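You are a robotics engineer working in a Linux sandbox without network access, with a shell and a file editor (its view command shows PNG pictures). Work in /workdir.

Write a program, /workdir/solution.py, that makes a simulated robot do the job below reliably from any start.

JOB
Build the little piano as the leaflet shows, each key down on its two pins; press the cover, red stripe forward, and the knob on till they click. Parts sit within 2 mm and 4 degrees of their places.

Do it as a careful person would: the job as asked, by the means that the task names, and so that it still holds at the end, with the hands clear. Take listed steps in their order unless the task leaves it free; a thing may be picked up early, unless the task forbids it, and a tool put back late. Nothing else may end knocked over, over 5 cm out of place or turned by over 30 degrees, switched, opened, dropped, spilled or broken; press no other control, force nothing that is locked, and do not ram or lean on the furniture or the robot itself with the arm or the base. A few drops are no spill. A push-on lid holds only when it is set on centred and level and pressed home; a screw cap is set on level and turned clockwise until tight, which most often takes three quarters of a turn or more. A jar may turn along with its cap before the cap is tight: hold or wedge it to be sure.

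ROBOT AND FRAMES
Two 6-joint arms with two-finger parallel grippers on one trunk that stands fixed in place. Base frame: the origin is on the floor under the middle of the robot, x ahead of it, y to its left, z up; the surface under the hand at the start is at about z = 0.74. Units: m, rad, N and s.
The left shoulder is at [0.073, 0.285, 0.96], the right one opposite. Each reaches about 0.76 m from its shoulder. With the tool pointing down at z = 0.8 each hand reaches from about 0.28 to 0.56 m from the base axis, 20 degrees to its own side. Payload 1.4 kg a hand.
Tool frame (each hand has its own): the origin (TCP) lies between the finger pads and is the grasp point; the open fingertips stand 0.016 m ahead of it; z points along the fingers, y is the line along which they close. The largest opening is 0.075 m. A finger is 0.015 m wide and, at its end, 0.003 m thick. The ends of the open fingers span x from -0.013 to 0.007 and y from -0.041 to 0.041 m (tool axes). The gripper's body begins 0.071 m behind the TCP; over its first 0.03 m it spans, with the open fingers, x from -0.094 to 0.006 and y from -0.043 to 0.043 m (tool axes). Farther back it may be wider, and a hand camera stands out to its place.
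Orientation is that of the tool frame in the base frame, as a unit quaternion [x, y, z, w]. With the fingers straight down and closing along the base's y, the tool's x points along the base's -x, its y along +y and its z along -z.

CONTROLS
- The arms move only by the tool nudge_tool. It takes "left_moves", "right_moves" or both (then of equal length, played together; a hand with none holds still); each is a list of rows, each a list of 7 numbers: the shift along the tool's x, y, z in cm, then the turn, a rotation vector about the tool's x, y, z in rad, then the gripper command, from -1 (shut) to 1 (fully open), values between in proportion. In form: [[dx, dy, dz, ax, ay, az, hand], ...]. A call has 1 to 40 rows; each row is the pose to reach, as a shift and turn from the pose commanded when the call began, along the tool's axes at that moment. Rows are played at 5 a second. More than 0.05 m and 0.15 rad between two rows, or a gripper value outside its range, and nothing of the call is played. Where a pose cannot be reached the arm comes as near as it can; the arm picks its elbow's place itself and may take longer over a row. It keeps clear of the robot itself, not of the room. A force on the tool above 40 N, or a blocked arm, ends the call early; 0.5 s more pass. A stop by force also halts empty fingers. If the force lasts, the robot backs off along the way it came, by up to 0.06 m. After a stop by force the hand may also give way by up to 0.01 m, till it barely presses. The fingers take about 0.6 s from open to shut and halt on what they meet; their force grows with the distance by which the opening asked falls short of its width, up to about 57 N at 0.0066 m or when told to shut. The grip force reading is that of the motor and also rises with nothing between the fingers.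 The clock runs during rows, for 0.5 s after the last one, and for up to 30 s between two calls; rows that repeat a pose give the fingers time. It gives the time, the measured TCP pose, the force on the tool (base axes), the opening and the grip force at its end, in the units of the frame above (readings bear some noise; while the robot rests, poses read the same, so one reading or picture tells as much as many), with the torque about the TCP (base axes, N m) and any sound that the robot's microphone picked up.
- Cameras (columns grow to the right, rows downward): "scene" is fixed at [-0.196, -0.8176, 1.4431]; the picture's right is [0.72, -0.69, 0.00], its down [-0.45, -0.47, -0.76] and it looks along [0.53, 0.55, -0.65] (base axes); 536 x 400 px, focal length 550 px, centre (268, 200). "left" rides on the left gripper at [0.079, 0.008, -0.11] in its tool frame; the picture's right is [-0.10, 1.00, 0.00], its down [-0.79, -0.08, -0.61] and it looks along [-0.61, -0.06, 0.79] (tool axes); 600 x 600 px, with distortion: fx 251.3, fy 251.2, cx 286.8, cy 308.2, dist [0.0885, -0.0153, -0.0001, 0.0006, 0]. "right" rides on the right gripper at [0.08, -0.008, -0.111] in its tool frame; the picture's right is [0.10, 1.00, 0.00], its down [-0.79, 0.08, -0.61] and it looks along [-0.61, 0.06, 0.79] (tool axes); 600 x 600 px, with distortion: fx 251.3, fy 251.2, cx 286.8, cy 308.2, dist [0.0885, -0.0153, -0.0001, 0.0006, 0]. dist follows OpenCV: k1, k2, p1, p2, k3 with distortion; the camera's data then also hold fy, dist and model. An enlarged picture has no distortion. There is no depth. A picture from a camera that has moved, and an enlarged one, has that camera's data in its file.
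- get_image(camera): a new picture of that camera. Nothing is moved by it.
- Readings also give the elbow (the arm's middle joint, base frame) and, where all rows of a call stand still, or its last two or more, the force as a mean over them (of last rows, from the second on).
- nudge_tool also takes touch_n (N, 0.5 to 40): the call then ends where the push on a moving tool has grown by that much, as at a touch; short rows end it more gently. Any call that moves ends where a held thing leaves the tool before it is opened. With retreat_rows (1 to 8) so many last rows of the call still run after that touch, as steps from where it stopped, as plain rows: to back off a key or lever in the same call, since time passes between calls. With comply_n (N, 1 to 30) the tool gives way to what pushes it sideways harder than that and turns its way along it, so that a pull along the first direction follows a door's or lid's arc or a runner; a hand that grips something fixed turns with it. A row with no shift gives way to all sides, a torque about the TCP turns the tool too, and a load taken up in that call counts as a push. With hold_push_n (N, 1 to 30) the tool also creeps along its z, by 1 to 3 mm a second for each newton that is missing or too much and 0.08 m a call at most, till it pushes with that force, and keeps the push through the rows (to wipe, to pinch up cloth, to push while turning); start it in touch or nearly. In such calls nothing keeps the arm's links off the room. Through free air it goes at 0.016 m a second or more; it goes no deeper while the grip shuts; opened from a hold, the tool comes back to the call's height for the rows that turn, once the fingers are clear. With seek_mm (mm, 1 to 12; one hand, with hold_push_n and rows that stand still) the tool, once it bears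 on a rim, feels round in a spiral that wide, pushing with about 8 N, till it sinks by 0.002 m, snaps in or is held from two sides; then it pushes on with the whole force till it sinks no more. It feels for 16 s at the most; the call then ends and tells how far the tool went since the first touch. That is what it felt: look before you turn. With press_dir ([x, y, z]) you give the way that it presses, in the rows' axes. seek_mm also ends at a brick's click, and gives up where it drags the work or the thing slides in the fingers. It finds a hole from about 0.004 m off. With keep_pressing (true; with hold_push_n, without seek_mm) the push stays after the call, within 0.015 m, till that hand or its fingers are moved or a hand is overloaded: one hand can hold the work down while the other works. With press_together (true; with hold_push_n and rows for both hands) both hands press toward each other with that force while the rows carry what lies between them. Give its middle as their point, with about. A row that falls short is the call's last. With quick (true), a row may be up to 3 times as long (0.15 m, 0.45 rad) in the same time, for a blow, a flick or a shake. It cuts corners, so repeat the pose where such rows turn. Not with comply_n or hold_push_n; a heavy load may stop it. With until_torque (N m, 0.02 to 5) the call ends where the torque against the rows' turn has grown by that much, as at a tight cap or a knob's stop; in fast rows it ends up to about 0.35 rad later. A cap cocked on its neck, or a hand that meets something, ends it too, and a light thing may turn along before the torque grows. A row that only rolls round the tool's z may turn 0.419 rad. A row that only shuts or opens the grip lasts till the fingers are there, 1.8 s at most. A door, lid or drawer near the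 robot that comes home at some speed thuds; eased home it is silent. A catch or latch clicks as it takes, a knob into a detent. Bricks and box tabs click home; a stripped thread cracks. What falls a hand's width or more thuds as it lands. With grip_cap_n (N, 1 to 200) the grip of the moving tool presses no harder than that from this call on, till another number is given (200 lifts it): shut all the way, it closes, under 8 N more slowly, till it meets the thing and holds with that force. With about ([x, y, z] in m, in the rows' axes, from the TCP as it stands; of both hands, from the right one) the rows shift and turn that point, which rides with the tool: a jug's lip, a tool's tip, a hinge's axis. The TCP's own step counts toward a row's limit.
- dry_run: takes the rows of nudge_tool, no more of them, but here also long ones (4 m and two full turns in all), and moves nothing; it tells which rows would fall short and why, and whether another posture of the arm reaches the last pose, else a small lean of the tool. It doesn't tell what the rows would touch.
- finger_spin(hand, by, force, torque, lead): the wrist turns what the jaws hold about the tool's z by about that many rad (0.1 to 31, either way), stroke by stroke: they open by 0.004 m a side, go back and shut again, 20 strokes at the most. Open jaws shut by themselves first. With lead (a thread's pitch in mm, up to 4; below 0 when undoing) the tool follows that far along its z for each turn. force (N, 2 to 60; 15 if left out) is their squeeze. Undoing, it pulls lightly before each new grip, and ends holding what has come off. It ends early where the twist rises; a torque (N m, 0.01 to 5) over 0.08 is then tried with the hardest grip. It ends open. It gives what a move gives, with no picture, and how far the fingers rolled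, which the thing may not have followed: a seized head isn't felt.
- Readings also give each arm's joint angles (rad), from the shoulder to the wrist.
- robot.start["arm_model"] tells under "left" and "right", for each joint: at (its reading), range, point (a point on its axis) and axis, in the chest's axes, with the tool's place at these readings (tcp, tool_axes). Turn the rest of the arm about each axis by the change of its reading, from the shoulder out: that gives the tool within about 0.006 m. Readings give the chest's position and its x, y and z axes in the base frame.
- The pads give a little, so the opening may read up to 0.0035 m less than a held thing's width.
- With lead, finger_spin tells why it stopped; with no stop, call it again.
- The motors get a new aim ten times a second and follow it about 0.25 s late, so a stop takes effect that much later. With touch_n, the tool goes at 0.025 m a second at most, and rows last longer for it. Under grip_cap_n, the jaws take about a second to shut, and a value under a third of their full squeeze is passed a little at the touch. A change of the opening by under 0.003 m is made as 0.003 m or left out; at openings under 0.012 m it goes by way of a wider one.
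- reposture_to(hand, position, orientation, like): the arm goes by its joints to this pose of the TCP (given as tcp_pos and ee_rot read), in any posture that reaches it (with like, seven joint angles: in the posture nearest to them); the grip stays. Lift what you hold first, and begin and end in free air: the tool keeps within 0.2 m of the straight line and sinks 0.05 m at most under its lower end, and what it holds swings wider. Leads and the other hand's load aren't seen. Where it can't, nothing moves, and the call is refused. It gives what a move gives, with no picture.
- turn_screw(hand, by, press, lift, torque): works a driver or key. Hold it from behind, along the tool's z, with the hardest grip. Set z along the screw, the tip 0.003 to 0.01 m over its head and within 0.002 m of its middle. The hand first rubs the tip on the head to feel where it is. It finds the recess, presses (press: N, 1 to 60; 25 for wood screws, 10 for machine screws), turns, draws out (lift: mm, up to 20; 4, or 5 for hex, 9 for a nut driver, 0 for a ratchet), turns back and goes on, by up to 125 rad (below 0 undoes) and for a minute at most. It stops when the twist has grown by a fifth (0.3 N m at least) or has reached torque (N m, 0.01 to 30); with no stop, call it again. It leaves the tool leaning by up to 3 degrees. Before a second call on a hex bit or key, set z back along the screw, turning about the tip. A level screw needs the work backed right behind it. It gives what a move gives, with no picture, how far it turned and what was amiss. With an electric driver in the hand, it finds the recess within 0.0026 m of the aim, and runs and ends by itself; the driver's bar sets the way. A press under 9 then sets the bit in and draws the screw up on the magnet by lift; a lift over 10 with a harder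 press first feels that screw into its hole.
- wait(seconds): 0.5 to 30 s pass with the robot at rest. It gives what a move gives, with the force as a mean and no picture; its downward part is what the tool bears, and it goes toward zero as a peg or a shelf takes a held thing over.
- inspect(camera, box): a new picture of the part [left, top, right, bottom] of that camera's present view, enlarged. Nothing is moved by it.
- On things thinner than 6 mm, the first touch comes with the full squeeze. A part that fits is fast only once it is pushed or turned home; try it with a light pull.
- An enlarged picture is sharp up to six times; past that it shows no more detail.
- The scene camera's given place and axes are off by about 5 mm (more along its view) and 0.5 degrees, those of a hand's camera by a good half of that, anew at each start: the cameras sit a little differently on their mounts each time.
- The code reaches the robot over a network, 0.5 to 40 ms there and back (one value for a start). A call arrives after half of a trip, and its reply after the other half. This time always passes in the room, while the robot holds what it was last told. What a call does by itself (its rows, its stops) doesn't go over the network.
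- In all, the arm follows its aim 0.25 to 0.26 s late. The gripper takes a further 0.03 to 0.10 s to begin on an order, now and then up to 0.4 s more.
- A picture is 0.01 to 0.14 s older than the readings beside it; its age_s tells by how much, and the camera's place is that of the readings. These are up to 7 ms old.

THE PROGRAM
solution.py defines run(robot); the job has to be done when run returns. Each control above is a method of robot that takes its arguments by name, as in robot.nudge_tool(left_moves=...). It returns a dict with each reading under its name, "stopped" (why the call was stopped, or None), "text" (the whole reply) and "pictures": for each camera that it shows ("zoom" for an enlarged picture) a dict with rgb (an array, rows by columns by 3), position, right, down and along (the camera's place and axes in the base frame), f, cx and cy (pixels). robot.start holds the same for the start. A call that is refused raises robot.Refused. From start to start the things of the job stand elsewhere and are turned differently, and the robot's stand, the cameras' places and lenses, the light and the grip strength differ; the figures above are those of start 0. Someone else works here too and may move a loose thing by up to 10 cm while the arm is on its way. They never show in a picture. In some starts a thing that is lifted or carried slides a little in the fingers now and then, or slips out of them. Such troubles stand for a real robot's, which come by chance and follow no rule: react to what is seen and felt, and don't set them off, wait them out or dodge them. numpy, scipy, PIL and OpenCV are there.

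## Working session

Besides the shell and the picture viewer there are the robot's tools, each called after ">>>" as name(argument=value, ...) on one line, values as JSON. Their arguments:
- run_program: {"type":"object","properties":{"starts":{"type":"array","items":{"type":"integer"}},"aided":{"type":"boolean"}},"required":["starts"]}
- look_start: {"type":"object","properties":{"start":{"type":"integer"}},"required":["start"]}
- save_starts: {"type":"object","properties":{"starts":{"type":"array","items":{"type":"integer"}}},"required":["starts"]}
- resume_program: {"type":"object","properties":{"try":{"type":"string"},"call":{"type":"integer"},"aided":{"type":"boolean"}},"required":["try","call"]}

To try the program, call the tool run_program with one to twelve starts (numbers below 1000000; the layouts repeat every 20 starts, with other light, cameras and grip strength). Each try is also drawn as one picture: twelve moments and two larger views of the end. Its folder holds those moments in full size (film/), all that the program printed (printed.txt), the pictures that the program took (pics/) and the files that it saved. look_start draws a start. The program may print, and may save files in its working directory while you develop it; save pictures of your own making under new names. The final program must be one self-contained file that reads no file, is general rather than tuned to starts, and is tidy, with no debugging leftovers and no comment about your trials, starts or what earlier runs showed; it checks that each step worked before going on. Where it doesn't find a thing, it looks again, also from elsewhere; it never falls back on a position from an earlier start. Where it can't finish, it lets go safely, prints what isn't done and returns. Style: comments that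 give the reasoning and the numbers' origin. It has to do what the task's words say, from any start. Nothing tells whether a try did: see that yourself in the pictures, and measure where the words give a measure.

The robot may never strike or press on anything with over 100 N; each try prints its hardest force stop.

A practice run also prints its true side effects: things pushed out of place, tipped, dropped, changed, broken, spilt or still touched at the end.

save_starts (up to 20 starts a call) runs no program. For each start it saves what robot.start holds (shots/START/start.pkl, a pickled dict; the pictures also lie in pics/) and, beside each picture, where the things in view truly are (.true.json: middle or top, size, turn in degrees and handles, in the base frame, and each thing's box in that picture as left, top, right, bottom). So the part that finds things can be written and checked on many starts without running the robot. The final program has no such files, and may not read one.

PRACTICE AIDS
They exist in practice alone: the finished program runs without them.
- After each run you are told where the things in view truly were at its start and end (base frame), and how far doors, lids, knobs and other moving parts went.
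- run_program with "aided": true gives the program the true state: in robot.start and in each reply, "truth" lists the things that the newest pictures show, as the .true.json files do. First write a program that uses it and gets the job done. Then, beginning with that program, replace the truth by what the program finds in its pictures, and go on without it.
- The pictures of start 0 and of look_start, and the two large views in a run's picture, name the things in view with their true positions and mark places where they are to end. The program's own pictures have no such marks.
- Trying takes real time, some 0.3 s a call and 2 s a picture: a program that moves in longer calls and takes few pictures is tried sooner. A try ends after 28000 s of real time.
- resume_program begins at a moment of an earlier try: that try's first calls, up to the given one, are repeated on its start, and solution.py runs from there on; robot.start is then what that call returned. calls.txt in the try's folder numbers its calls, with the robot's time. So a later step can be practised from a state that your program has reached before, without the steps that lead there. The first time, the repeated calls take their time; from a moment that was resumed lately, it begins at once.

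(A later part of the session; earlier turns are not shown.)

>>> run_program(starts=[220,233,236,221,222,223,226,227,232,237,238,224])

```text
start 220: the program ran to its end; ended at 970 s after 595 calls; force stops 0; side effects: none; picture: runs/064_start220/film.png
truly, at the start (base frame, m): key bed middle [0.332, -0.132, 0.765], turned 173.0 degrees; c note key middle [0.272, 0.136, 0.752], turned 0.0 degrees; sharp key middle [0.367, -0.357, 0.758], turned -88.0 degrees; d note key middle [0.479, 0.14, 0.752], turned 2.0 degrees; sharp key middle [0.367, -0.403, 0.758], turned -91.0 degrees; e note key middle [0.22, 0.134, 0.752], turned 2.0 degrees; f note key middle [0.376, 0.138, 0.752], turned 3.0 degrees; sharp key middle [0.366, -0.449, 0.758], turned -90.0 degrees; g note key middle [0.324, 0.137, 0.752], turned 1.0 degrees; sharp key middle [0.366, -0.495, 0.758], turned -92.0 degrees; a note key middle [0.427, 0.139, 0.752], turned 0.0 degrees; sharp key middle [0.366, -0.541, 0.758], turned -89.0 degrees; b note key middle [0.219, -0.428, 0.752], turned 179.0 degrees; top c note key middle [0.271, -0.428, 0.752], turned -179.0 degrees; key cover middle [0.479, -0.449, 0.754], turned -90.0 degrees; volume knob middle [0.347, 0.262, 0.753], turned -89.0 degrees
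truly, at the end (base frame, m): key bed middle [0.285, -0.099, 0.765], turned -89.0 degrees; c note key middle [0.278, -0.033, 0.767], turned -89.0 degrees; sharp key middle [0.304, -0.111, 0.773], turned -89.0 degrees; d note key middle [0.278, -0.057, 0.767], turned -88.0 degrees; sharp key middle [0.305, -0.139, 0.773], turned -89.0 degrees; e note key middle [0.279, -0.081, 0.767], turned -89.0 degrees; f note key middle [0.28, -0.104, 0.767], turned -89.0 degrees; sharp key middle [0.303, -0.07, 0.773], turned -89.0 degrees; g note key middle [0.28, -0.127, 0.767], turned -89.0 degrees; sharp key middle [0.303, -0.042, 0.773], turned -88.0 degrees; a note key middle [0.281, -0.151, 0.767], turned -88.0 degrees; sharp key middle [0.306, -0.165, 0.773], turned -89.0 degrees; b note key middle [0.281, -0.175, 0.767], turned -89.0 degrees; top c note key middle [0.282, -0.198, 0.767], turned -88.0 degrees; key cover middle [0.357, -0.113, 0.788], turned -89.0 degrees; volume knob middle [0.264, 0.002, 0.788], turned -83.0 degrees
built

start 233: the program ran to its end; ended at 1014 s after 598 calls; force stops 0; side effects: none; picture: runs/064_start233/film.png
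truly, at the start (base frame, m): key bed middle [0.314, -0.143, 0.765], turned -163.0 degrees; c note key middle [0.274, 0.145, 0.752], turned -1.0 degrees; sharp key middle [0.363, -0.356, 0.758], turned -88.0 degrees; d note key middle [0.482, 0.144, 0.752], turned 1.0 degrees; sharp key middle [0.363, -0.402, 0.758], turned -91.0 degrees; e note key middle [0.222, 0.145, 0.752], turned 1.0 degrees; f note key middle [0.378, 0.144, 0.752], turned 2.0 degrees; sharp key middle [0.363, -0.448, 0.758], turned -90.0 degrees; g note key middle [0.326, 0.145, 0.752], turned 0.0 degrees; sharp key middle [0.363, -0.494, 0.758], turned -92.0 degrees; a note key middle [0.43, 0.144, 0.752], turned -1.0 degrees; sharp key middle [0.363, -0.54, 0.758], turned -89.0 degrees; b note key middle [0.215, -0.428, 0.752], turned 179.0 degrees; top c note key middle [0.267, -0.428, 0.752], turned -179.0 degrees; key cover middle [0.475, -0.448, 0.754], turned -90.0 degrees; volume knob middle [0.352, 0.27, 0.753], turned -90.0 degrees
truly, at the end (base frame, m): key bed middle [0.325, -0.13, 0.765], turned -80.0 degrees; c note key middle [0.307, -0.066, 0.767], turned -80.0 degrees; sharp key middle [0.345, -0.139, 0.773], turned -80.0 degrees; d note key middle [0.311, -0.089, 0.767], turned -80.0 degrees; sharp key middle [0.349, -0.166, 0.773], turned -80.0 degrees; e note key middle [0.315, -0.112, 0.767], turned -80.0 degrees; f note key middle [0.319, -0.135, 0.767], turned -80.0 degrees; sharp key middle [0.355, -0.192, 0.773], turned -80.0 degrees; g note key middle [0.323, -0.159, 0.767], turned -80.0 degrees; sharp key middle [0.333, -0.071, 0.773], turned -81.0 degrees; a note key middle [0.328, -0.182, 0.767], turned -80.0 degrees; sharp key middle [0.338, -0.099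, 0.773], turned -80.0 degrees; b note key middle [0.331, -0.205, 0.767], turned -80.0 degrees; top c note key middle [0.336, -0.228, 0.767], turned -80.0 degrees; key cover middle [0.398, -0.133, 0.788], turned -80.0 degrees; volume knob middle [0.289, -0.033, 0.788], turned -75.0 degrees
built

start 236: the program ran to its end; ended at 1066 s after 652 calls; force stops 0; side effects: none; picture: runs/064_start236/film.png
truly, at the start (base frame, m): key bed middle [0.439, -0.144, 0.765], turned 178.0 degrees; c note key middle [0.37, 0.138, 0.752], turned -1.0 degrees; sharp key middle [0.46, -0.344, 0.758], turned -86.0 degrees; d note key middle [0.578, 0.138, 0.752], turned 1.0 degrees; sharp key middle [0.462, -0.39, 0.758], turned -89.0 degrees; e note key middle [0.318, 0.138, 0.752], turned 1.0 degrees; f note key middle [0.474, 0.138, 0.752], turned 2.0 degrees; sharp key middle [0.463, -0.436, 0.758], turned -88.0 degrees; g note key middle [0.422, 0.138, 0.752], turned 0.0 degrees; sharp key middle [0.465, -0.482, 0.758], turned -90.0 degrees; a note key middle [0.526, 0.138, 0.752], turned -1.0 degrees; sharp key middle [0.359, -0.527, 0.758], turned -81.0 degrees; b note key middle [0.315, -0.421, 0.752], turned -179.0 degrees; top c note key middle [0.367, -0.419, 0.752], turned -177.0 degrees; key cover middle [0.576, -0.432, 0.754], turned -88.0 degrees; volume knob middle [0.529, 0.27, 0.753], turned 59.0 degrees
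truly, at the end (base frame, m): key bed middle [0.371, -0.117, 0.765], turned -86.0 degrees; c note key middle [0.36, -0.051, 0.767], turned -86.0 degrees; sharp key middle [0.387, -0.087, 0.773], turned -86.0 degrees; d note key middle [0.361, -0.075, 0.767], turned -86.0 degrees; sharp key middle [0.392, -0.154, 0.773], turned -86.0 degrees; e note key middle [0.364, -0.098, 0.767], turned -86.0 degrees; f note key middle [0.366, -0.121, 0.767], turned -86.0 degrees; sharp key middle [0.39, -0.128, 0.773], turned -86.0 degrees; g note key middle [0.367, -0.145, 0.767], turned -86.0 degrees; sharp key middle [0.385, -0.058, 0.773], turned -85.0 degrees; a note key middle [0.369, -0.169, 0.767], turned -86.0 degrees; sharp key middle [0.395, -0.181, 0.773], turned -86.0 degrees; b note key middle [0.37, -0.192, 0.767], turned -86.0 degrees; top c note key middle [0.373, -0.215, 0.767], turned -86.0 degrees; key cover middle [0.443, -0.127, 0.788], turned -85.0 degrees; volume knob middle [0.345, -0.017, 0.788], turned 68.0 degrees
built

start 221: the program ran to its end; ended at 1321 s after 749 calls; force stops 0; side effects: none; picture: runs/064_start221/film.png
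truly, at the start (base frame, m): key bed middle [0.304, -0.035, 0.765], turned 81.0 degrees; c note key middle [0.27, 0.238, 0.752], turned -1.0 degrees; sharp key middle [0.362, -0.248, 0.758], turned -88.0 degrees; d note key middle [0.478, 0.238, 0.752], turned 1.0 degrees; sharp key middle [0.362, -0.294, 0.758], turned -91.0 degrees; e note key middle [0.218, 0.238, 0.752], turned 1.0 degrees; f note key middle [0.374, 0.238, 0.752], turned 2.0 degrees; sharp key middle [0.363, -0.34, 0.758], turned -90.0 degrees; g note key middle [0.323, 0.248, 0.752], turned -3.0 degrees; sharp key middle [0.362, -0.386, 0.758], turned -92.0 degrees; a note key middle [0.426, 0.238, 0.752], turned -1.0 degrees; sharp key middle [0.294, -0.426, 0.758], turned 91.0 degrees; b note key middle [0.215, -0.32, 0.752], turned 179.0 degrees; top c note key middle [0.267, -0.32, 0.752], turned -179.0 degrees; key cover middle [0.475, -0.34, 0.754], turned -90.0 degrees; volume knob middle [0.348, 0.363, 0.753], turned -90.0 degrees
truly, at the end (base frame, m): key bed middle [0.299, -0.036, 0.765], turned -25.0 degrees; c note key middle [0.236, -0.014, 0.767], turned -25.0 degrees; sharp key middle [0.343, -0.036, 0.773], turned -25.0 degrees; d note key middle [0.258, -0.024, 0.767], turned -25.0 degrees; sharp key middle [0.318, -0.025, 0.773], turned -25.0 degrees; e note key middle [0.279, -0.034, 0.767], turned -25.0 degrees; f note key middle [0.301, -0.044, 0.767], turned -25.0 degrees; sharp key middle [0.281, -0.008, 0.773], turned -25.0 degrees; g note key middle [0.322, -0.054, 0.767], turned -25.0 degrees; sharp key middle [0.256, 0.004, 0.773], turned -25.0 degrees; a note key middle [0.343, -0.064, 0.767], turned -25.0 degrees; sharp key middle [0.367, -0.048, 0.773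], turned -25.0 degrees; b note key middle [0.364, -0.073, 0.767], turned -25.0 degrees; top c note key middle [0.386, -0.083, 0.767], turned -25.0 degrees; key cover middle [0.344, 0.022, 0.788], turned -25.0 degrees; volume knob middle [0.2, -0.011, 0.788], turned -105.0 degrees
built

start 222: the program ran to its end; ended at 1096 s after 684 calls; force stops 0; side effects: none; picture: runs/064_start222/film.png
truly, at the start (base frame, m): key bed middle [0.421, -0.09, 0.765], turned -149.0 degrees; c note key middle [0.374, 0.207, 0.752], turned -3.0 degrees; sharp key middle [0.462, -0.298, 0.758], turned -88.0 degrees; d note key middle [0.582, 0.201, 0.752], turned -1.0 degrees; sharp key middle [0.462, -0.344, 0.758], turned -91.0 degrees; e note key middle [0.322, 0.208, 0.752], turned -1.0 degrees; f note key middle [0.478, 0.204, 0.752], turned 0.0 degrees; sharp key middle [0.463, -0.39, 0.758], turned -90.0 degrees; g note key middle [0.426, 0.205, 0.752], turned -2.0 degrees; sharp key middle [0.462, -0.436, 0.758], turned -92.0 degrees; a note key middle [0.53, 0.202, 0.752], turned -3.0 degrees; sharp key middle [0.462, -0.482, 0.758], turned -89.0 degrees; b note key middle [0.315, -0.37, 0.752], turned 179.0 degrees; top c note key middle [0.367, -0.37, 0.752], turned -179.0 degrees; key cover middle [0.575, -0.39, 0.754], turned -90.0 degrees; volume knob middle [0.515, 0.32, 0.753], turned -7.0 degrees
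truly, at the end (base frame, m): key bed middle [0.39, -0.046, 0.765], turned -92.0 degrees; c note key middle [0.386, 0.02, 0.767], turned -92.0 degrees; sharp key middle [0.405, -0.113, 0.773], turned -92.0 degrees; d note key middle [0.385, -0.003, 0.767], turned -92.0 degrees; sharp key middle [0.41, -0.018, 0.773], turned -92.0 degrees; e note key middle [0.385, -0.027, 0.767], turned -92.0 degrees; f note key middle [0.384, -0.05, 0.767], turned -92.0 degrees; sharp key middle [0.411, 0.01, 0.773], turned -92.0 degrees; g note key middle [0.382, -0.073, 0.767], turned -92.0 degrees; sharp key middle [0.408, -0.059, 0.773], turned -93.0 degrees; a note key middle [0.382, -0.096, 0.767], turned -92.0 degrees; sharp key middle [0.406, -0.086, 0.773], turned -92.0 degrees; b note key middle [0.381, -0.121, 0.767], turned -92.0 degrees; top c note key middle [0.38, -0.144, 0.767], turned -93.0 degrees; key cover middle [0.461, -0.065, 0.788], turned -92.0 degrees; volume knob middle [0.376, 0.056, 0.788], turned -13.0 degrees
built

start 223: the program ran to its end; ended at 1116 s after 700 calls; force stops 0; side effects: none; picture: runs/064_start223/film.png
truly, at the start (base frame, m): key bed middle [0.472, 0.038, 0.765], turned -14.0 degrees; c note key middle [0.367, 0.34, 0.752], turned -4.0 degrees; sharp key middle [0.46, -0.149, 0.758], turned -85.0 degrees; d note key middle [0.574, 0.328, 0.752], turned -2.0 degrees; sharp key middle [0.462, -0.195, 0.758], turned -88.0 degrees; e note key middle [0.315, 0.343, 0.752], turned -2.0 degrees; f note key middle [0.47, 0.334, 0.752], turned -1.0 degrees; sharp key middle [0.465, -0.224, 0.758], turned 95.0 degrees; g note key middle [0.418, 0.337, 0.752], turned -3.0 degrees; sharp key middle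 [0.467, -0.287, 0.758], turned -89.0 degrees; a note key middle [0.454, 0.467, 0.752], turned 87.0 degrees; sharp key middle [0.469, -0.333, 0.758], turned -86.0 degrees; b note key middle [0.316, -0.229, 0.752], turned -178.0 degrees; top c note key middle [0.364, -0.272, 0.752], turned 180.0 degrees; key cover middle [0.577, -0.235, 0.754], turned -87.0 degrees; volume knob middle [0.582, 0.441, 0.753], turned -39.0 degrees
truly, at the end (base frame, m): key bed middle [0.382, 0.02, 0.765], turned -88.0 degrees; c note key middle [0.374, 0.087, 0.767], turned -88.0 degrees; sharp key middle [0.401, -0.019, 0.773], turned -88.0 degrees; d note key middle [0.375, 0.063, 0.767], turned -88.0 degrees; sharp key middle [0.4, 0.05, 0.773], turned -88.0 degrees; e note key middle [0.375, 0.039, 0.767], turned -88.0 degrees; f note key middle [0.376, 0.016, 0.767], turned -88.0 degrees; sharp key middle [0.402, -0.045, 0.773], turned -88.0 degrees; g note key middle [0.377, -0.007, 0.767], turned -88.0 degrees; sharp key middle [0.401, 0.009, 0.773], turned -88.0 degrees; a note key middle [0.377, -0.031, 0.767], turned -88.0 degrees; sharp key middle [0.398, 0.078, 0.773], turned -88.0 degrees; b note key middle [0.378, -0.055, 0.767], turned -88.0 degrees; top c note key middle [0.379, -0.078, 0.767], turned -88.0 degrees; key cover middle [0.454, 0.007, 0.788], turned -88.0 degrees; volume knob middle [0.36, 0.121, 0.788], turned -54.0 degrees
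built

start 226: the program ran to its end; ended at 1122 s after 674 calls; force stops 0; side effects: none; picture: runs/064_start226/film.png
truly, at the start (base frame, m): key bed middle [0.335, 0.064, 0.765], turned -84.0 degrees; c note key middle [0.274, 0.35, 0.752], turned -4.0 degrees; sharp key middle [0.385, -0.138, 0.758], turned 73.0 degrees; d note key middle [0.482, 0.34, 0.752], turned -2.0 degrees; sharp key middle [0.363, -0.194, 0.758], turned -91.0 degrees; e note key middle [0.222, 0.352, 0.752], turned -2.0 degrees; f note key middle [0.394, 0.428, 0.753], turned -3.0 degrees; sharp key middle [0.382, -0.245, 0.758], turned -91.0 degrees; g note key middle [0.326, 0.347, 0.752], turned -3.0 degrees; sharp key middle [0.363, -0.286, 0.758], turned -92.0 degrees; a note key middle [0.43, 0.343, 0.752], turned -4.0 degrees; sharp key middle [0.363, -0.332, 0.758], turned -89.0 degrees; b note key middle [0.215, -0.22, 0.752], turned 179.0 degrees; top c note key middle [0.271, -0.272, 0.752], turned 180.0 degrees; key cover middle [0.475, -0.24, 0.754], turned -90.0 degrees; volume knob middle [0.474, 0.451, 0.753], turned 73.0 degrees
truly, at the end (base frame, m): key bed middle [0.275, 0.044, 0.765], turned -88.0 degrees; c note key middle [0.267, 0.11, 0.767], turned -88.0 degrees; sharp key middle [0.296, -0.022, 0.773], turned -88.0 degrees; d note key middle [0.267, 0.086, 0.767], turned -88.0 degrees; sharp key middle [0.294, 0.032, 0.773], turned -88.0 degrees; e note key middle [0.268, 0.064, 0.767], turned -88.0 degrees; f note key middle [0.269, 0.04, 0.767], turned -88.0 degrees; sharp key middle [0.291, 0.102, 0.773], turned -88.0 degrees; g note key middle [0.27, 0.016, 0.767], turned -88.0 degrees; sharp key middle [0.295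, 0.005, 0.773], turned -87.0 degrees; a note key middle [0.271, -0.007, 0.767], turned -88.0 degrees; sharp key middle [0.293, 0.073, 0.773], turned -88.0 degrees; b note key middle [0.272, -0.031, 0.767], turned -88.0 degrees; top c note key middle [0.273, -0.054, 0.767], turned -88.0 degrees; key cover middle [0.347, 0.031, 0.788], turned -88.0 degrees; volume knob middle [0.253, 0.145, 0.788], turned 57.0 degrees
built

start 227: the program ran to its end; ended at 1111 s after 640 calls; force stops 0; side effects: none; picture: runs/064_start227/film.png
truly, at the start (base frame, m): key bed middle [0.475, 0.01, 0.765], turned -97.0 degrees; c note key middle [0.367, 0.283, 0.752], turned -1.0 degrees; sharp key middle [0.461, -0.211, 0.758], turned -87.0 degrees; d note key middle [0.58, 0.353, 0.752], turned -173.0 degrees; sharp key middle [0.461, -0.257, 0.758], turned -90.0 degrees; e note key middle [0.315, 0.283, 0.752], turned 1.0 degrees; f note key middle [0.471, 0.283, 0.752], turned 2.0 degrees; sharp key middle [0.462, -0.303, 0.758], turned -89.0 degrees; g note key middle [0.419, 0.283, 0.752], turned 0.0 degrees; sharp key middle [0.463, -0.349, 0.758], turned -91.0 degrees; a note key middle [0.523, 0.283, 0.752], turned -1.0 degrees; sharp key middle [0.464, -0.395, 0.758], turned -88.0 degrees; b note key middle [0.311, -0.261, 0.752], turned 8.0 degrees; top c note key middle [0.367, -0.285, 0.752], turned -178.0 degrees; key cover middle [0.575, -0.3, 0.754], turned -89.0 degrees; volume knob middle [0.445, 0.408, 0.753], turned -90.0 degrees
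truly, at the end (base frame, m): key bed middle [0.375, -0.023, 0.765], turned -91.0 degrees; c note key middle [0.37, 0.044, 0.767], turned -91.0 degrees; sharp key middle [0.393, -0.063, 0.773], turned -91.0 degrees; d note key middle [0.369, 0.02, 0.767], turned -91.0 degrees; sharp key middle [0.392, -0.09, 0.773], turned -91.0 degrees; e note key middle [0.369, -0.003, 0.767], turned -91.0 degrees; f note key middle [0.369, -0.027, 0.767], turned -91.0 degrees; sharp key middle [0.394, 0.005, 0.773], turned -91.0 degrees; g note key middle [0.368, -0.051, 0.767], turned -91.0 degrees; sharp key middle [0.394, 0.033, 0.773], turned -91.0 degrees; a note key middle [0.368, -0.074, 0.767], turned -91.0 degrees; sharp key middle [0.393, -0.036, 0.773], turned -91.0 degrees; b note key middle [0.368, -0.098, 0.767], turned -91.0 degrees; top c note key middle [0.367, -0.121, 0.767], turned -91.0 degrees; key cover middle [0.446, -0.04, 0.788], turned -91.0 degrees; volume knob middle [0.358, 0.079, 0.788], turned -109.0 degrees
built

start 232: the program ran to its end; ended at 1203 s after 750 calls; force stops 1, the hardest at 40 N; side effects: none; picture: runs/064_start232/film.png
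truly, at the start (base frame, m): key bed middle [0.401, 0.019, 0.765], turned -88.0 degrees; c note key middle [0.32, 0.288, 0.752], turned -1.0 degrees; sharp key middle [0.418, -0.212, 0.758], turned -93.0 degrees; d note key middle [0.533, 0.377, 0.753], turned 0.0 degrees; sharp key middle [0.415, -0.258, 0.758], turned -96.0 degrees; e note key middle [0.268, 0.288, 0.752], turned 1.0 degrees; f note key middle [0.424, 0.288, 0.752], turned 2.0 degrees; sharp key middle [0.411, -0.304, 0.758], turned -95.0 degrees; g note key middle [0.372, 0.288, 0.752], turned 0.0 degrees; sharp key middle [0.407, -0.35, 0.758], turned -97.0 degrees; a note key middle [0.476, 0.288, 0.752], turned -1.0 degrees; sharp key middle [0.403, -0.396, 0.758], turned -94.0 degrees; b note key middle [0.265, -0.272, 0.752], turned 174.0 degrees; top c note key middle [0.317, -0.276, 0.752], turned 176.0 degrees; key cover middle [0.523, -0.313, 0.754], turned -95.0 degrees; volume knob middle [0.414, 0.42, 0.753], turned 81.0 degrees
truly, at the end (base frame, m): key bed middle [0.345, -0.001, 0.765], turned -100.0 degrees; c note key middle [0.35, 0.065, 0.767], turned -100.0 degrees; sharp key middle [0.356, -0.043, 0.773], turned -100.0 degrees; d note key middle [0.346, 0.042, 0.767], turned -100.0 degrees; sharp key middle [0.361, -0.017, 0.773], turned -100.0 degrees; e note key middle [0.342, 0.019, 0.767], turned -100.0 degrees; f note key middle [0.338, -0.004, 0.767], turned -100.0 degrees; sharp key middle [0.368, 0.023, 0.773], turned -100.0 degrees; g note key middle [0.334, -0.027, 0.767], turned -100.0 degrees; sharp key middle [0.351, -0.07, 0.773], turned -100.0 degrees; a note key middle [0.329, -0.051, 0.767], turned -100.0 degrees; sharp key middle [0.373, 0.052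, 0.773], turned -100.0 degrees; b note key middle [0.326, -0.074, 0.767], turned -100.0 degrees; top c note key middle [0.322, -0.097, 0.767], turned -100.0 degrees; key cover middle [0.412, -0.029, 0.788], turned -100.0 degrees; volume knob middle [0.344, 0.102, 0.788], turned 52.0 degrees
built

start 237: the program ran to its end; ended at 1388 s after 757 calls; force stops 0; side effects: none; picture: runs/064_start237/film.png
truly, at the start (base frame, m): key bed middle [0.362, -0.031, 0.765], turned 84.0 degrees; c note key middle [0.363, 0.244, 0.752], turned -4.0 degrees; sharp key middle [0.463, -0.248, 0.758], turned -88.0 degrees; d note key middle [0.571, 0.232, 0.752], turned -2.0 degrees; sharp key middle [0.463, -0.294, 0.758], turned -91.0 degrees; e note key middle [0.311, 0.247, 0.752], turned -2.0 degrees; f note key middle [0.467, 0.238, 0.752], turned -1.0 degrees; sharp key middle [0.463, -0.34, 0.758], turned -90.0 degrees; g note key middle [0.417, 0.23, 0.752], turned 170.0 degrees; sharp key middle [0.463, -0.386, 0.758], turned -92.0 degrees; a note key middle [0.519, 0.235, 0.752], turned -4.0 degrees; sharp key middle [0.463, -0.432, 0.758], turned -89.0 degrees; b note key middle [0.315, -0.32, 0.752], turned 179.0 degrees; top c note key middle [0.367, -0.32, 0.752], turned -179.0 degrees; key cover middle [0.575, -0.34, 0.754], turned -90.0 degrees; volume knob middle [0.448, 0.364, 0.753], turned -93.0 degrees
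truly, at the end (base frame, m): key bed middle [0.37, -0.021, 0.765], turned -91.0 degrees; c note key middle [0.366, 0.045, 0.767], turned -92.0 degrees; sharp key middle [0.387, -0.088, 0.773], turned -92.0 degrees; d note key middle [0.366, 0.021, 0.767], turned -91.0 degrees; sharp key middle [0.388, -0.061, 0.773], turned -91.0 degrees; e note key middle [0.365, -0.002, 0.767], turned -92.0 degrees; f note key middle [0.364, -0.025, 0.767], turned -91.0 degrees; sharp key middle [0.389, -0.035, 0.773], turned -92.0 degrees; g note key middle [0.364, -0.049, 0.767], turned -91.0 degrees; sharp key middle [0.39, 0.035, 0.773], turned -92.0 degrees; a note key middle [0.363, -0.073, 0.767], turned -91.0 degrees; sharp key middle [0.39, 0.007, 0.773], turned -92.0 degrees; b note key middle [0.363, -0.096, 0.767], turned -91.0 degrees; top c note key middle [0.362, -0.119, 0.767], turned -91.0 degrees; key cover middle [0.442, -0.039, 0.788], turned -91.0 degrees; volume knob middle [0.355, 0.081, 0.788], turned -107.0 degrees
built

start 238: the program ran to its end; ended at 1006 s after 679 calls; force stops 0; side effects: none; picture: runs/064_start238/film.png
truly, at the start (base frame, m): key bed middle [0.374, 0.025, 0.765], turned -1.0 degrees; c note key middle [0.264, 0.35, 0.752], turned -3.0 degrees; sharp key middle [0.363, -0.148, 0.758], turned -88.0 degrees; d note key middle [0.471, 0.341, 0.752], turned -1.0 degrees; sharp key middle [0.363, -0.194, 0.758], turned -91.0 degrees; e note key middle [0.212, 0.352, 0.752], turned -1.0 degrees; f note key middle [0.367, 0.345, 0.752], turned 0.0 degrees; sharp key middle [0.363, -0.24, 0.758], turned -90.0 degrees; g note key middle [0.315, 0.348, 0.752], turned -2.0 degrees; sharp key middle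 [0.363, -0.286, 0.758], turned -92.0 degrees; a note key middle [0.419, 0.343, 0.752], turned -3.0 degrees; sharp key middle [0.363, -0.332, 0.758], turned -89.0 degrees; b note key middle [0.215, -0.22, 0.752], turned 179.0 degrees; top c note key middle [0.267, -0.22, 0.752], turned -179.0 degrees; key cover middle [0.475, -0.24, 0.754], turned -90.0 degrees; volume knob middle [0.452, 0.471, 0.753], turned 95.0 degrees
truly, at the end (base frame, m): key bed middle [0.288, 0.04, 0.765], turned -87.0 degrees; c note key middle [0.277, 0.106, 0.767], turned -86.0 degrees; sharp key middle [0.304, 0.069, 0.773], turned -87.0 degrees; d note key middle [0.279, 0.082, 0.767], turned -86.0 degrees; sharp key middle [0.307, 0.028, 0.773], turned -86.0 degrees; e note key middle [0.28, 0.059, 0.767], turned -86.0 degrees; f note key middle [0.282, 0.035, 0.767], turned -86.0 degrees; sharp key middle [0.308, 0.001, 0.773], turned -87.0 degrees; g note key middle [0.283, 0.012, 0.767], turned -86.0 degrees; sharp key middle [0.303, 0.098, 0.773], turned -86.0 degrees; a note key middle [0.284, -0.012, 0.767], turned -86.0 degrees; sharp key middle [0.31, -0.025, 0.773], turned -86.0 degrees; b note key middle [0.286, -0.035, 0.767], turned -87.0 degrees; top c note key middle [0.288, -0.058, 0.767], turned -87.0 degrees; key cover middle [0.36, 0.028, 0.788], turned -87.0 degrees; volume knob middle [0.263, 0.14, 0.788], turned 75.0 degrees
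built

start 224: the program ran to its end; ended at 1403 s after 802 calls; force stops 0; side effects: none; picture: runs/064_start224/film.png
truly, at the start (base frame, m): key bed middle [0.439, -0.056, 0.765], turned -3.0 degrees; c note key middle [0.419, 0.246, 0.752], turned -2.0 degrees; sharp key middle [0.514, -0.258, 0.758], turned -89.0 degrees; d note key middle [0.627, 0.243, 0.752], turned 0.0 degrees; sharp key middle [0.514, -0.304, 0.758], turned -92.0 degrees; e note key middle [0.367, 0.247, 0.752], turned 0.0 degrees; f note key middle [0.523, 0.245, 0.752], turned 1.0 degrees; sharp key middle [0.513, -0.35, 0.758], turned -91.0 degrees; g note key middle [0.471, 0.245, 0.752], turned -1.0 degrees; sharp key middle [0.512, -0.396, 0.758], turned -93.0 degrees; a note key middle [0.575, 0.244, 0.752], turned -2.0 degrees; sharp key middle [0.512, -0.442, 0.758], turned -90.0 degrees; b note key middle [0.366, -0.328, 0.752], turned 178.0 degrees; top c note key middle [0.418, -0.328, 0.752], turned -180.0 degrees; key cover middle [0.625, -0.351, 0.754], turned -91.0 degrees; volume knob middle [0.499, 0.37, 0.753], turned -91.0 degrees
truly, at the end (base frame, m): key bed middle [0.421, -0.023, 0.765], turned -90.0 degrees; c note key middle [0.414, 0.043, 0.767], turned -90.0 degrees; sharp key middle [0.439, -0.063, 0.773], turned -90.0 degrees; d note key middle [0.414, 0.02, 0.767], turned -90.0 degrees; sharp key middle [0.438, 0.034, 0.773], turned -90.0 degrees; e note key middle [0.414, -0.004, 0.767], turned -90.0 degrees; f note key middle [0.415, -0.027, 0.767], turned -90.0 degrees; sharp key middle [0.439, 0.005, 0.773], turned -90.0 degrees; g note key middle [0.414, -0.052, 0.767], turned -90.0 degrees; sharp key middle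 [0.439, -0.036, 0.773], turned -89.0 degrees; a note key middle [0.415, -0.075, 0.767], turned -90.0 degrees; sharp key middle [0.44, -0.089, 0.773], turned -89.0 degrees; b note key middle [0.415, -0.098, 0.767], turned -90.0 degrees; top c note key middle [0.415, -0.122, 0.767], turned -90.0 degrees; key cover middle [0.492, -0.039, 0.788], turned -90.0 degrees; volume knob middle [0.401, 0.078, 0.788], turned -102.0 degrees
built
```

```bash
cd /workdir; python3 dev/lg.py 064 | cut -c1-420
```

```text
== 064_start220
cal [1.1 1.7 3.3] sssssssstroke right 32/32 
F left b0 p0 s0 c0.0 z-0.5.. G.... G![7.62, -0.0, 0.3, 13.5, 0.4, 0.3, 13.1] .! f0.1
sharp right b0 p0 s0 c0.0 !closer0.50 z0.7... G. f0.4
cover right b1 p0 s0 c0.0 z-2.0! z0.1... G. P1
quiet: 12
== 064_start221
cal [1.2 2.4 2.6] sssssssstroke left 28/28 stroke left 19/19 stroke left 19/19 stroke left 19/19 stroke left 19/19 stroke left 19/19  !PLAY left None None 63.10 ["rm can: row 4 (row 4: the arm would meet the robot's body; short by 0.012 m and 0.035 rad)"] !PLAY left None None 63.10 [" arm can: row 2 (row 2: the arm would meet the robot's body; short by 0.005 m and 0.0 rad)"] !PLAY left None None 62.70 ["rm can: row 4

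B right b0 p0 s0 c0.0 !PLAY right None None 75.00 [" can: row 16 (row 16: the arm would meet the robot's body; short by 0.006 m and 0.052 rad)"] z-1.3... G. f0.8
sharp right b0 p0 s0 c0.0 !closer0.49
sharp right b1 p0 s0 c0.0 z-0.4 !set down [ 308.7 -394.6  744.     0.     0.     0. ]
cover right b0 p0 s0 c0.0 z0.1...... G.! P1
knob left b0 p0 s0 c0.0 z-0.9 !set down [238.3 172.4 744.   -0.   -0.  -90. ]
knob right b0 p10 s0 c0.3 z1.9 z1.0 !hold[54.8, 92.8, -0.1, 0.1, 0.7, 0.2, 0.2, -0.0]. !hold[50.0, 91.1, -0.1, -0.2, 0.3, 0.5, 0.2, -0.0]. G !hold[42.6, 86.4, -0.0, 0.0, 0.0, 0.4, 0.0, 0.0]. P1
quiet: 12
== 064_start222
cal [1.3 1.5 1.7] sssssssssstroke right 23/23 
A left b0 p20 s0 c1.4 !closer0.39 z-1.9 z1.0.. G. f0.3
B right b0 p0 s0 c0.0 z0.7.......! G. f-0.3
sharp right b0 p0 s0 c0.0 !closer0.41 z0.2.. G. f0.2
sharp right b0 p0 s0 c0.0 z0.4 !hold[84.5, 64.2, 0.2, -3.2, 5.8, -2.1, 0.2, 0.4]... G. f0.1
quiet: 11
== 064_start223
cal [1.5 2.  2.1] ssssssssstroke left 31/31 C left b0 p0 s0 c0.0 !again0.00 S S

D left b0 p0 s-6 c0.3 z2.5 z3.2! z0.7... G. f-0.1
A left b1 p0 s0 c0.0 z1.2 !set down [457.5 408.8 744.    0.    0.   30. ]
sharp right b0 p20 s0 c1.4 z0.4...... G.! f0.7
sharp right b0 p0 s0 c0.0 !closer0.29 z0.0... G. f0.2
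sharp right b0 p0 s0 c0.0 !closer0.53 z-0.5.. G. f0.3
sharp right b1 p0 s0 c0.0 !closer0.48
sharp right b1 p0 s0 c0.0 !again0.55 z0.3 !set down [ 460.5 -245.5  744.     0.     0.     0. ]
cover right b1 p10 s-6 c0.6 z0.2 !PLAY right stopped in row 2 (right hand): the held thing left the tool; the commanded pose is now the measured one None 40.00 []... G. P1
quiet: 10
== 064_start224
cal [1.1 1.9 3.1] ssssssssssstroke right 25/25 stroke left 4/4 stroke left 1/1 stroke left 1/1 stroke left 1/1 stroke left 1/1 
D left b0 p0 s-11 c0.9 z-1.0 !PLAY left stopped in row 1 (left hand): the held thing left the tool; the commanded pose is now the measured one None 13.00 []... G. f0.6
A left b0 p20 s-6 c1.6 !closer0.40 z0.7... G. f0.7
sharp right b0 p10 s0 c0.3 !closer0.50 z-0.7... G. f-0.3
sharp right b0 p10 s0 c0.3 !closer0.49 z-1.1... G. f-0.1
sharp right b0 p0 s0 c0.0 !closer0.54 z-0.3...... G.! f0.1
sharp right b0 p10 s0 c0.3 !closer0.56 z-0.8... G. f-0.4
cover right b1 p20 s-16 c3.3 z2.8! z2.8! z2.9! !hold[30.5, 67.8, -0.5, 0.5, -3.0, -0.1, 0.6, 0.8] !hold[25.6, 66.1, -1.2, 0.5, -3.0, -0.1, 0.6, 0.9] !hold[23.9, 65.8, -0.7, 0.5, -3.0, -0.1, 0.5, 0.8] !hold[25.6, 65.7, -0.9, 0.5, -3.0, -0.1, 0.5, 0.8] !hold[23.3, 67.1, -0.7, 0.5, -2.9, -0.0, 0.5, 0.8] !hold[25.1, 67.1, -0.4, 0.5, -2.9, -0.0, 0.5, 0.8] !set down [ 489.  -259.8  744.     0.     0.   180. ]
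cover right b1 p20 s0 c1.4 z-0.7.... G. !hold[71.2, 83.2, 2.6, -0.2, -1.1, -0.5, -4.5, 0.1]..!.. G![1.42, 0.2, 1.2, 9.1, 0.2, 0.8, 8.2] . !PLAY right stopped in row 13 (right hand): it sank and bears again, or is held from two sides; the commanded pose is now the measured one None 39.40 [. P1
knob left b0 p0 s0 c0.0 !closer0.58 z-2.4 z0.4... G. P1
quiet: 7
== 064_start226
cal [1.1 2.3 2.3] ssssssstroke left 7/7 
B right b0 p0 s-6 c0.3 !PLAY right None None 74.90 [" can: row 21 (row 21: the arm would meet the robot's body; short by 0.004 m and 0.035 rad)"] z0.9... G. f0.4
sharp right b0 p0 s0 c0.0 !closer0.37 z0.4.... G. f0.1
sharp right b1 p0 s0 c0.0 !closer0.54
sharp right b1 p0 s0 c0.0 !again0.56 !closer0.49 z-0.5 !set down [ 398.8 -197.3  744.     0.     0.    30. ]
quiet: 16
== 064_start227
cal [0.9 1.4 2. ] ssssssstroke left 12/12 
D left b0 p0 s6 c0.3 z2.0 z2.4 z0.4 !hold[76.7, 92.4, 0.0, 2.1, -3.8, 11.9, -0.1, -0.4].... G. f1.3
cover right b1 p0 s-6 c0.3 z0.2 !PLAY right stopped in row 3 (right hand): the held thing left the tool; the commanded pose is now the measured one None 40.10 []..... G. P1
quiet: 13
== 064_start232
cal [1.2 2.4 2.6] sssssssstroke left 7/7 
D left b0 p0 s0 c0.0 !PLAY left stopped in row 8 (left hand): the force on the tool passed its limit at 40 N (the readings are from after the stop); the commanded pose is n
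E left b0 p0 s0 c0.0 !closer0.00
E left b0 p0 s0 c0.0 !again0.01 S S
F left b0 p0 s0 c0.0 z-1.0 !hold[74.7, 49.3, -0.1, -0.4, 2.0, -1.3, 0.4, -0.1]... G. f0.2
G left b0 p0 s0 c0.0 z-1.0 !hold[86.9, 93.4, 0.4, 2.8, -8.3, 15.6, -0.7, 0.3]. !set down [333.3 215.5 744.   -0.   -0.  -90. ]
G left b0 p0 s0 c0.0 z-0.2 !hold[86.4, 92.6, 0.4, 0.8, -4.4, 7.8, -0.6, 0.1]... G. f0.2
knob left b0 p0 s0 c0.0 z3.1! z3.1! z3.3!... G. P1
quiet: 14
== 064_start233
cal [1.3 1.6 2.1] ssssssssstroke right 24/24 
F right b0 p20 s-6 c1.6 !closer0.41 z-1.5... G. f-0.1
B right b0 p0 s-6 c0.3 z-1.1 !hold[89.8, 90.4, 0.2, 3.0, -3.7, 17.6, 0.2, 0.0].... G. f0.5
sharp right b0 p0 s0 c0.0 !closer0.52 z-0.0... G. f-0.5
knob left b0 p0 s0 c0.0 z-0.5 !hold[54.9, 92.3, 0.1, -0.0, 0.3, -0.1, 0.4, -0.0]... G. P1
quiet: 11
== 064_start236
cal [1.2 1.6 1.6] sssssssstroke right 33/33 
A left b0 p0 s0 c0.0 z0.8 !set down [ 364.5  120.5  744.    -0.    -0.  -150. ]
sharp right b0 p0 s0 c0.0 !closer0.47 z-1.3... G. f0.3
sharp right b0 p0 s0 c0.0 !closer0.47 z0.7... G. f0.1
sharp right b0 p0 s0 c0.0 !closer0.40 z0.3... G. f0.2
knob left b0 p10 s0 c0.3 z4.3! z4.1! z4.4!... G. P1
quiet: 11
== 064_start237
cal [1.3 2.9 3.2] sssssssssssstroke left 39/39 stroke left 16/16 
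G left b0 p10 s0 c0.3 z-0.7 !PLAY left stopped in row 4 (left hand): the held thing left the tool; the commanded pose is now the measured one None 0.00 [] !SLIPPED [409.1 238.8 831.7 132.8 115.5 -13.6] z1.1 z-0.1 !set down [509.4 -54.2 740.    0.    0.  179.9]
G right b0 p-10 s0 c0.3 !again0.14 S S S S S S S S z-0.1 z-2.0 !set down [374.5 183.  744.    0.    0.   90. ]
G left b1 p0 s0 c0.0 z0.1 !set down [381.3 253.1 744.    0.    0.    0. ]
sharp right b0 p0 s0 c0.0 !closer0.54 z0.4 !hold[91.8, 79.4, 0.1, -3.5, 4.9, -0.3, -0.0, 0.4]... G. f0.4
sharp right b0 p0 s0 c0.0 !again0.59 z-1.4.. G. f0.8
cover right b1 p10 s-11 c1.3 z1.5.... G. !PLAY right stopped in row 12 (right hand): it sank and bears again, or is held from two sides; the commanded pose is now the measured one None 40.00 [. P1
knob left b0 p0 s0 c0.0 !closer0.58 z-1.0... G. P1
quiet: 11
== 064_start238
cal [1.4 2.2 2.3] ssssssssstroke right 31/31 
A left b0 p0 s0 c0.0 !closer0.00
A left b0 p0 s0 c0.0 !again0.02 S S
B right b0 p0 s-6 c0.3 !PLAY right None None 31.90 ["rm can: row 4 (row 4: the arm would meet the robot's body; short by 0.006 m and 0.017 rad)"] !PLAY right None None 31.90 ["rm can: row 1 (row 1: the arm would meet the robot's body; short by 0.006 m and 0.017 rad)"] z29.5!
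sharp right b0 p0 s0 c0.0 !again0.52
sharp right b0 p0 s0 c0.0 z-0.5 !hold[80.2, 82.1, 0.2, -4.6, 6.5, -1.6, 0.3, 0.2].... G. f-0.0
knob left b0 p0 s0 c0.0 z-0.5.. G !hold[54.5, 92.6, 0.0, -0.0, 0.1, 0.1, 0.1, 0.0]. P1
quiet: 13
```

```bash
cd /workdir; grep -n -m40 -E "bed at|stroke|PLAY|lag| bed " runs/064_start221/log.txt | cut -c1-260 | head -32; echo; grep -E "bed at|stroke|lag" runs/064_start224/log.txt | cut -c1-200 | head -24; echo; grep -n -B12 -A10 "force on the tool" runs/064_start232/log.txt | cut -c1-220
```

```text
1:  13 bed view left 0.66
2:  20 bed view left 0.73
3:  27 bed view left 0.74
4:  33 bed view left 0.57
5:  39 bed view left 0.69
6:  45 bed view left 0.79
8:  57 bed view right 0.76
9:  66 bed view right 0.80
10:  72 bed view right 0.84
11:  79 bed view right 0.91
12:  83 bed view right 0.76
13:  90 bed view right 0.81
25: 246 bed at [319.1 -10.  743.9   0.    0.   83.2] 723.94 goal [310.  -41.9 743.9   0.    0.  -90. ] 6.36
26: 247 stroke left 12.80 [101.4  16.8  35.8 122.  122.  -10.7] 28 28
27: 251    bed [78.7 87.5] [ 0.8  1.2 -2.4  0.2 -0.2 -0.1]
29: 258    lag [ 0.  -3.4] -5.94 [-4.6, -0.2, -3.8]
30: 259    lag [3.4 1.2] -1.84 [-3.6, 1.2, -2.5]
31: 260    lag [2.7 1.1] -0.21 [-5.0, 1.5, -2.0]
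32: 269 bed at [325.6 -35.5 743.8  -0.1  -0.  -22.4] 15.28 goal [310.  -45.3 743.8   0.    0.  -90. ] 6.35
33: 269 stroke left 44.80 [-117.4   16.8   35.8  122.  -122.    10.7] 19 19
34: 274    bed [78.5 91.2] [-2.9 -0.  -1.7 -0.3  0.2 -0.2]
35: 275 PLAY left None None 63.10 ["rm can: row 4 (row 4: the arm would meet the robot's body; short by 0.012 m and 0.035 rad)"]
37: 276 PLAY left None None 63.10 [" arm can: row 2 (row 2: the arm would meet the robot's body; short by 0.005 m and 0.0 rad)"]
38: 284 bed at [325.3 -35.6 743.8  -0.1   0.  -22.7] 15.12 goal [310.  -45.5 743.8   0.    0.  -90. ] 6.35
39: 284 stroke left 44.80 [-117.4   16.8   35.8  122.  -122.    10.7] 19 19
40: 289    bed [76.7 91.2] [-2.4  0.2 -1.7 -0.2  0.2 -0.1]
41: 290 PLAY left None None 62.70 ["rm can: row 4 (row 4: the arm would meet the robot's body; short by 0.007 m and 0.017 rad)"]
43: 291 PLAY left None None 62.70 ["rm can: row 1 (row 1: the arm would meet the robot's body; short by 0.006 m and 0.017 rad)"]
44: 299 bed at [325.6 -35.6 743.9  -0.    0.  -22.5] 15.24 goal [310.  -45.5 743.9   0.    0.  -90. ] 6.35
45: 299 stroke left 44.80 [-117.4   16.8   35.8  122.  -122.    10.7] 19 19
46: 305    bed [79.8 91. ] [-2.8  0.6 -1.4 -0.2  0.1 -0.2]
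47: 306 PLAY left None None 63.20 ["rm can: row 4 (row 4: the arm would meet the robot's body; short by 0.006 m and 0.017 rad)"]

 260 bed at [453.8 -50.  743.8   0.    0.   -2.4] 54.30 goal [411.1 -35.3 743.8   0.    0.  -90. ] 9.59
 260 stroke right 44.80 [-117.4    8.5   35.  -116.4  116.4   20.5] 25 25
 270    lag [15.  -1.2] -5.92 [-4.2, -3.5, -0.6]
 271    lag [ 3.4 -2.5] -1.19 [-2.4, -0.3, -0.1]
 272    lag [-1.5 -1.5] 0.21 [-2.8, -0.3, -1.3]
 280 bed at [445.2 -34.7 743.2   0.1   0.5 -86.1] 17.59 goal [411.1 -34.8 743.2   0.    0.  -90. ] 9.55
 280 stroke left 44.80 [-117.4   14.    36.  -127.3  127.3    0. ] 4 4
 289    lag [-15.   -1.5] -3.13 [7.3, -3.1, 2.4]
 290    lag [-15.   -0.9] -2.11 [9.0, -2.3, 1.8]
 290    lag [-14.8  -1.3] -0.97 [9.6, -1.1, 1.3]
 300 bed at [418.7 -34.8 743.5  -0.1   0.2 -88.8] 11.53 goal [411.1 -34.8 743.5   0.    0.  -90. ] 9.50
 300 stroke left 44.80 [-117.4   14.    36.  -127.3  127.3    0. ] 1 1
 308    lag [-4.5 -2.1] -1.11 [4.8, -1.1, 2.1]
 308    lag [-4.3 -1.7] -1.24 [5.3, -2.1, 2.8]
 309    lag [-4.  -1.4] -1.13 [6.0, -0.2, 2.2]
 318 bed at [418.2 -34.4 743.2  -0.2   0.2 -88.8] 11.48 goal [411.1 -34.4 743.2   0.    0.  -90. ] 9.50
 318 stroke left 44.80 [-117.4   14.    36.  -127.3  127.3    0. ] 1 1
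 332    lag [-4.6 -2.3] -1.21 [5.1, -2.6, 3.4]
 333    lag [-4.4 -2. ] -1.33 [6.2, -1.2, 2.5]
 334    lag [-4.1 -1.7] -1.22 [8.1, -1.1, 2.6]
 343 bed at [418.7 -34.8 743.3  -0.2   0.1 -88.9] 11.52 goal [411.1 -34.8 743.3   0.    0.  -90. ] 9.48
 343 stroke left 44.80 [-117.4   14.    36.  -127.3  127.3    0. ] 1 1
 351    lag [-5.  -2.7] -0.92 [5.4, -2.2, 2.1]
 352    lag [-4.8 -2.3] -0.81 [5.7, -1.4, 2.9]

75- 408    closer 0.93 [-0.9 -0.4 -1.8  0.1 -0.  -0. ]
76- 408    prise [   0.    64.    23.   127.3 -127.3    0. ] -1 [0.78, 3.75]
77- 409    land [0.8 0.4 0.8] [ 2.1 -1.5  5.6 -2.9 -1.1  0.3] 477
78- 412    on rim [[-0.3 64.   5.3]] 12.60
79- 435 pick D left back0 pitch0 slant0 cost0.0 room 20.00
80- 438    again 0.93 1.00 [ 4.1  2.3  3.1  0.2 -1.4 -0.8] 746.01
81- 438    rim 0.33
82- 439    land [-0.5 -0.2 -0.2] [ 1.8 -2.   6.  -4.   0.1 -1. ] 457
83- 443    closer 0.93 [-0.8 -0.7 -1.5  0.   0.  -0. ]
84- 443    prise [   0.    64.    23.   127.3 -127.3    0. ] -1 [0.79, 3.73]
85- 444    land [-0.7  0.1 -1.4] [ 1.9 -1.8  2.4 -0.8 -1.5 -0.9] 476
86- 447    on rim [[ 0.2 64.   4. ]] 12.40
87: 465 PLAY left stopped in row 8 (left hand): the force on the tool passed its limit at 40 N (the readings are from after the stop); the commanded pose is now the measured one None 12.40 []
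88- 469 pick D left back0 pitch0 slant0 cost0.0 room 20.00
89- 475    again 0.73 1.00 [ 9.  -0.   1.2  3.4 -1.6 -0.6] 746.11
90- 475    rim 0.40
91- 476    land [-0.1 -0.1  1.5] [ 2.1  1.5 -0.1 -0.3 -1.9 -0.1] 454
92- 480    closer 0.80 [-0.6 -0.4 -1.6 -0.   0.  -0.1]
93- 481    at pick [ 0.1 -0.2 -0.2]
94- 482    width 12.00 [   0.     4.7   20.8 -127.2  127.2    0.1]
95- 485    hangs 0.40 [1.9 4.8]
96- 492    bed [89.4 91.1] [ 0.6  0.7  2.1  0.1 -0.3 -0.1]
97- 493    held [84.4 77.3] [155.3  39.4] [ 0.2 -0.7  2.  -0.8  0.1 -0.2]
```

```bash
cd /workdir; grep -n -B8 -A62 "SLIPPED" runs/064_start237/log.txt | grep -v " land " | cut -c1-190
```

```text
160- 473 pick G left back0 pitch10 slant0 cost0.3 room 20.00
161- 479    again 0.94 1.00 [-2.4 -1.2  1.3  0.  -0.6 -0.3] 741.61
162- 479    rim 0.04
164- 483    closer 0.93 [ 0.6  2.1 -0.4 -0.3 -0.  -0.1]
165- 483    at pick [-1.5  0.2 -0.7]
166- 484    width 11.50 [   0.     2.2   20.  -122.   122.    10.9]
167- 486 PLAY left stopped in row 4 (left hand): the held thing left the tool; the commanded pose is now the measured one None 0.00 []
168: 487 SLIPPED [409.1 238.8 831.7 132.8 115.5 -13.6]
169- 510 hunt G 5 [407.9 247. ] 0.52 [409.3 217.  754.7 -22.7 -92.1 -26.4]
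170- 513 located 0.54 [400.3 217.5 754.5] [99.6  5.2 -6.9] ['0.54/0', '0.53/177', '0.53/177', '0.52/179']
171- 514 hold 3.68 left -5.50 [90. 90.  0.] [  8.6   0.9 -99.6] 16.00 38.00
173- 520    at hold [ 0.9  1.3  1.1 -0.2 -0.   0.2] False
174- 521    gripped 15.00
175- 524 meeting 0.53 [array([ 33. , -49.4, -80.4]), array([-32.6,  74. , -58.8])]
176- 539    at hold [ 0.  -3.9 -0.1  0.5  0.   0.6] False
177- 541    taken 22.10 [0.7, -2.2, 0.9] [1.5, -1.2, 0.9]
178- 547 set down [509.4 -54.2 740.    0.    0.  179.9]
179- 552    clutter 0
182- 559 pick G right back0 pitch-10 slant0 cost0.3 room 20.00
183- 567    again 0.14 1.00 [-3.5  2.8 -1.3  0.2  0.5  2.8] 738.65
184- 571 survey [507.5 -47.2] {}
185- 576 survey [407.9 247. ] {} A89/100
186- 580 survey [507.5 -47.2] {'roll': 1.2, 'distance': 320.0}
187- 586 survey [407.9 247. ] {'roll': 1.2, 'distance': 320.0} A93/100
188- 594 survey [507.5 -47.2] {'roll': -1.2, 'distance': 320.0}
189- 603 survey [407.9 247. ] {'roll': -1.2, 'distance': 320.0} A94/100
190- 609 survey [507.5 -47.2] {'roll': 0.7, 'slant': 0.2, 'distance': 300.0}
191- 614 survey [407.9 247. ] {'roll': 0.7, 'slant': 0.2, 'distance': 300.0}
192- 637 hunt G 5 [507.5 -47.2] 0.74 [511.8 -44.6 755.3   0.1 175.8  -0.4]
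193- 640 located 0.78 [510.8 -49.9 747.1] [ -7.3  -0.7 -99.7] ['0.78/0', '0.66/72', '0.65/91', '0.60/179']
194- 640 hold 4.02 right -5.50 [180.  90.  10.] [  7.3  16.7 -98.3] 12.33 34.33
196- 648    at hold [-1.7  1.3 -0.1 -0.1 -0.   0. ] False
197- 650    gripped 11.50
198- 652 meeting 1.24 [array([ 5.7, 99.8,  1.2]), array([ 11.6, -99.3,  -2.8])]
199- 672    at hold [-1.1 -2.1 -2.   0.1 -0.1 -0.2] False
200- 674    taken 11.20 [0.7, -0.1, -1.6] [-0.9, 2.3, 1.9]
201- 680 set down [374.5 183.  744.    0.    0.   90. ]
202- 687    clutter 0
204- 694 pick G left back1 pitch0 slant0 cost0.0 room 20.00
205- 698    again 0.93 1.00 [ 2.1 -2.3 -2.7  0.5 -0.3  0.3] 741.25
206- 698    rim 0.03
208- 702    closer 0.91 [-2.3  0.9 -0.5 -0.3  0.6 -0.2]
209- 702    at pick [ 0.5 -0.3  0.1]
210- 703    width 11.50 [  0.    4.5  21.1 127.3 127.3  -0. ]
211- 705 set down [381.3 253.1 744.    0.    0.    0. ]
212- 709    clutter 0
214- 714 pick G left back0 pitch10 slant0 cost0.3 room 20.00
215- 719    again 0.94 1.00 [ 0.3  4.3 -2.4  0.7 -0.2 -0.1] 741.58
216- 719    rim 0.02
218- 722    closer 0.93 [-0.4 -2.6 -1.3  0.1  0.1 -0.3]
219- 723    at pick [-0.3  0.9 -0. ]
220- 724    width 11.50 [   0.     3.    20.7 -122.   122.    10.8]
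221- 730    bed [85.2 85.8] [-0.   1.6  1.3  0.2 -0.3  0. ]
222- 730    held [80.7 92.7] [138.1  59.2] [ 0.2  0.   0.6  0.   0.6 -0.1]
223- 730    hold [80.7 92.7] [138.1  59.2] [ 0.2  0.   0.6  0.   0.6 -0.1]
224- 730   holes [-2.1  0.4 50.3  0.   0.4 48.7]
227- 737    bed [88.  89.4] [ 0.5 -0.7 -0.3  0.1  0.1  0. ]
228- 737    held [86.4 94.3] [165.2  62.1] [-0.  -0.   0.1 -0.   0.1 -0. ]
229- 737    hold [86.4 94.3] [165.2  62.1] [-0.  -0.   0.1 -0.   0.1 -0. ]
230- 737   holes [-0.3  1.5 26.3 -0.5  1.5 26.6]
```

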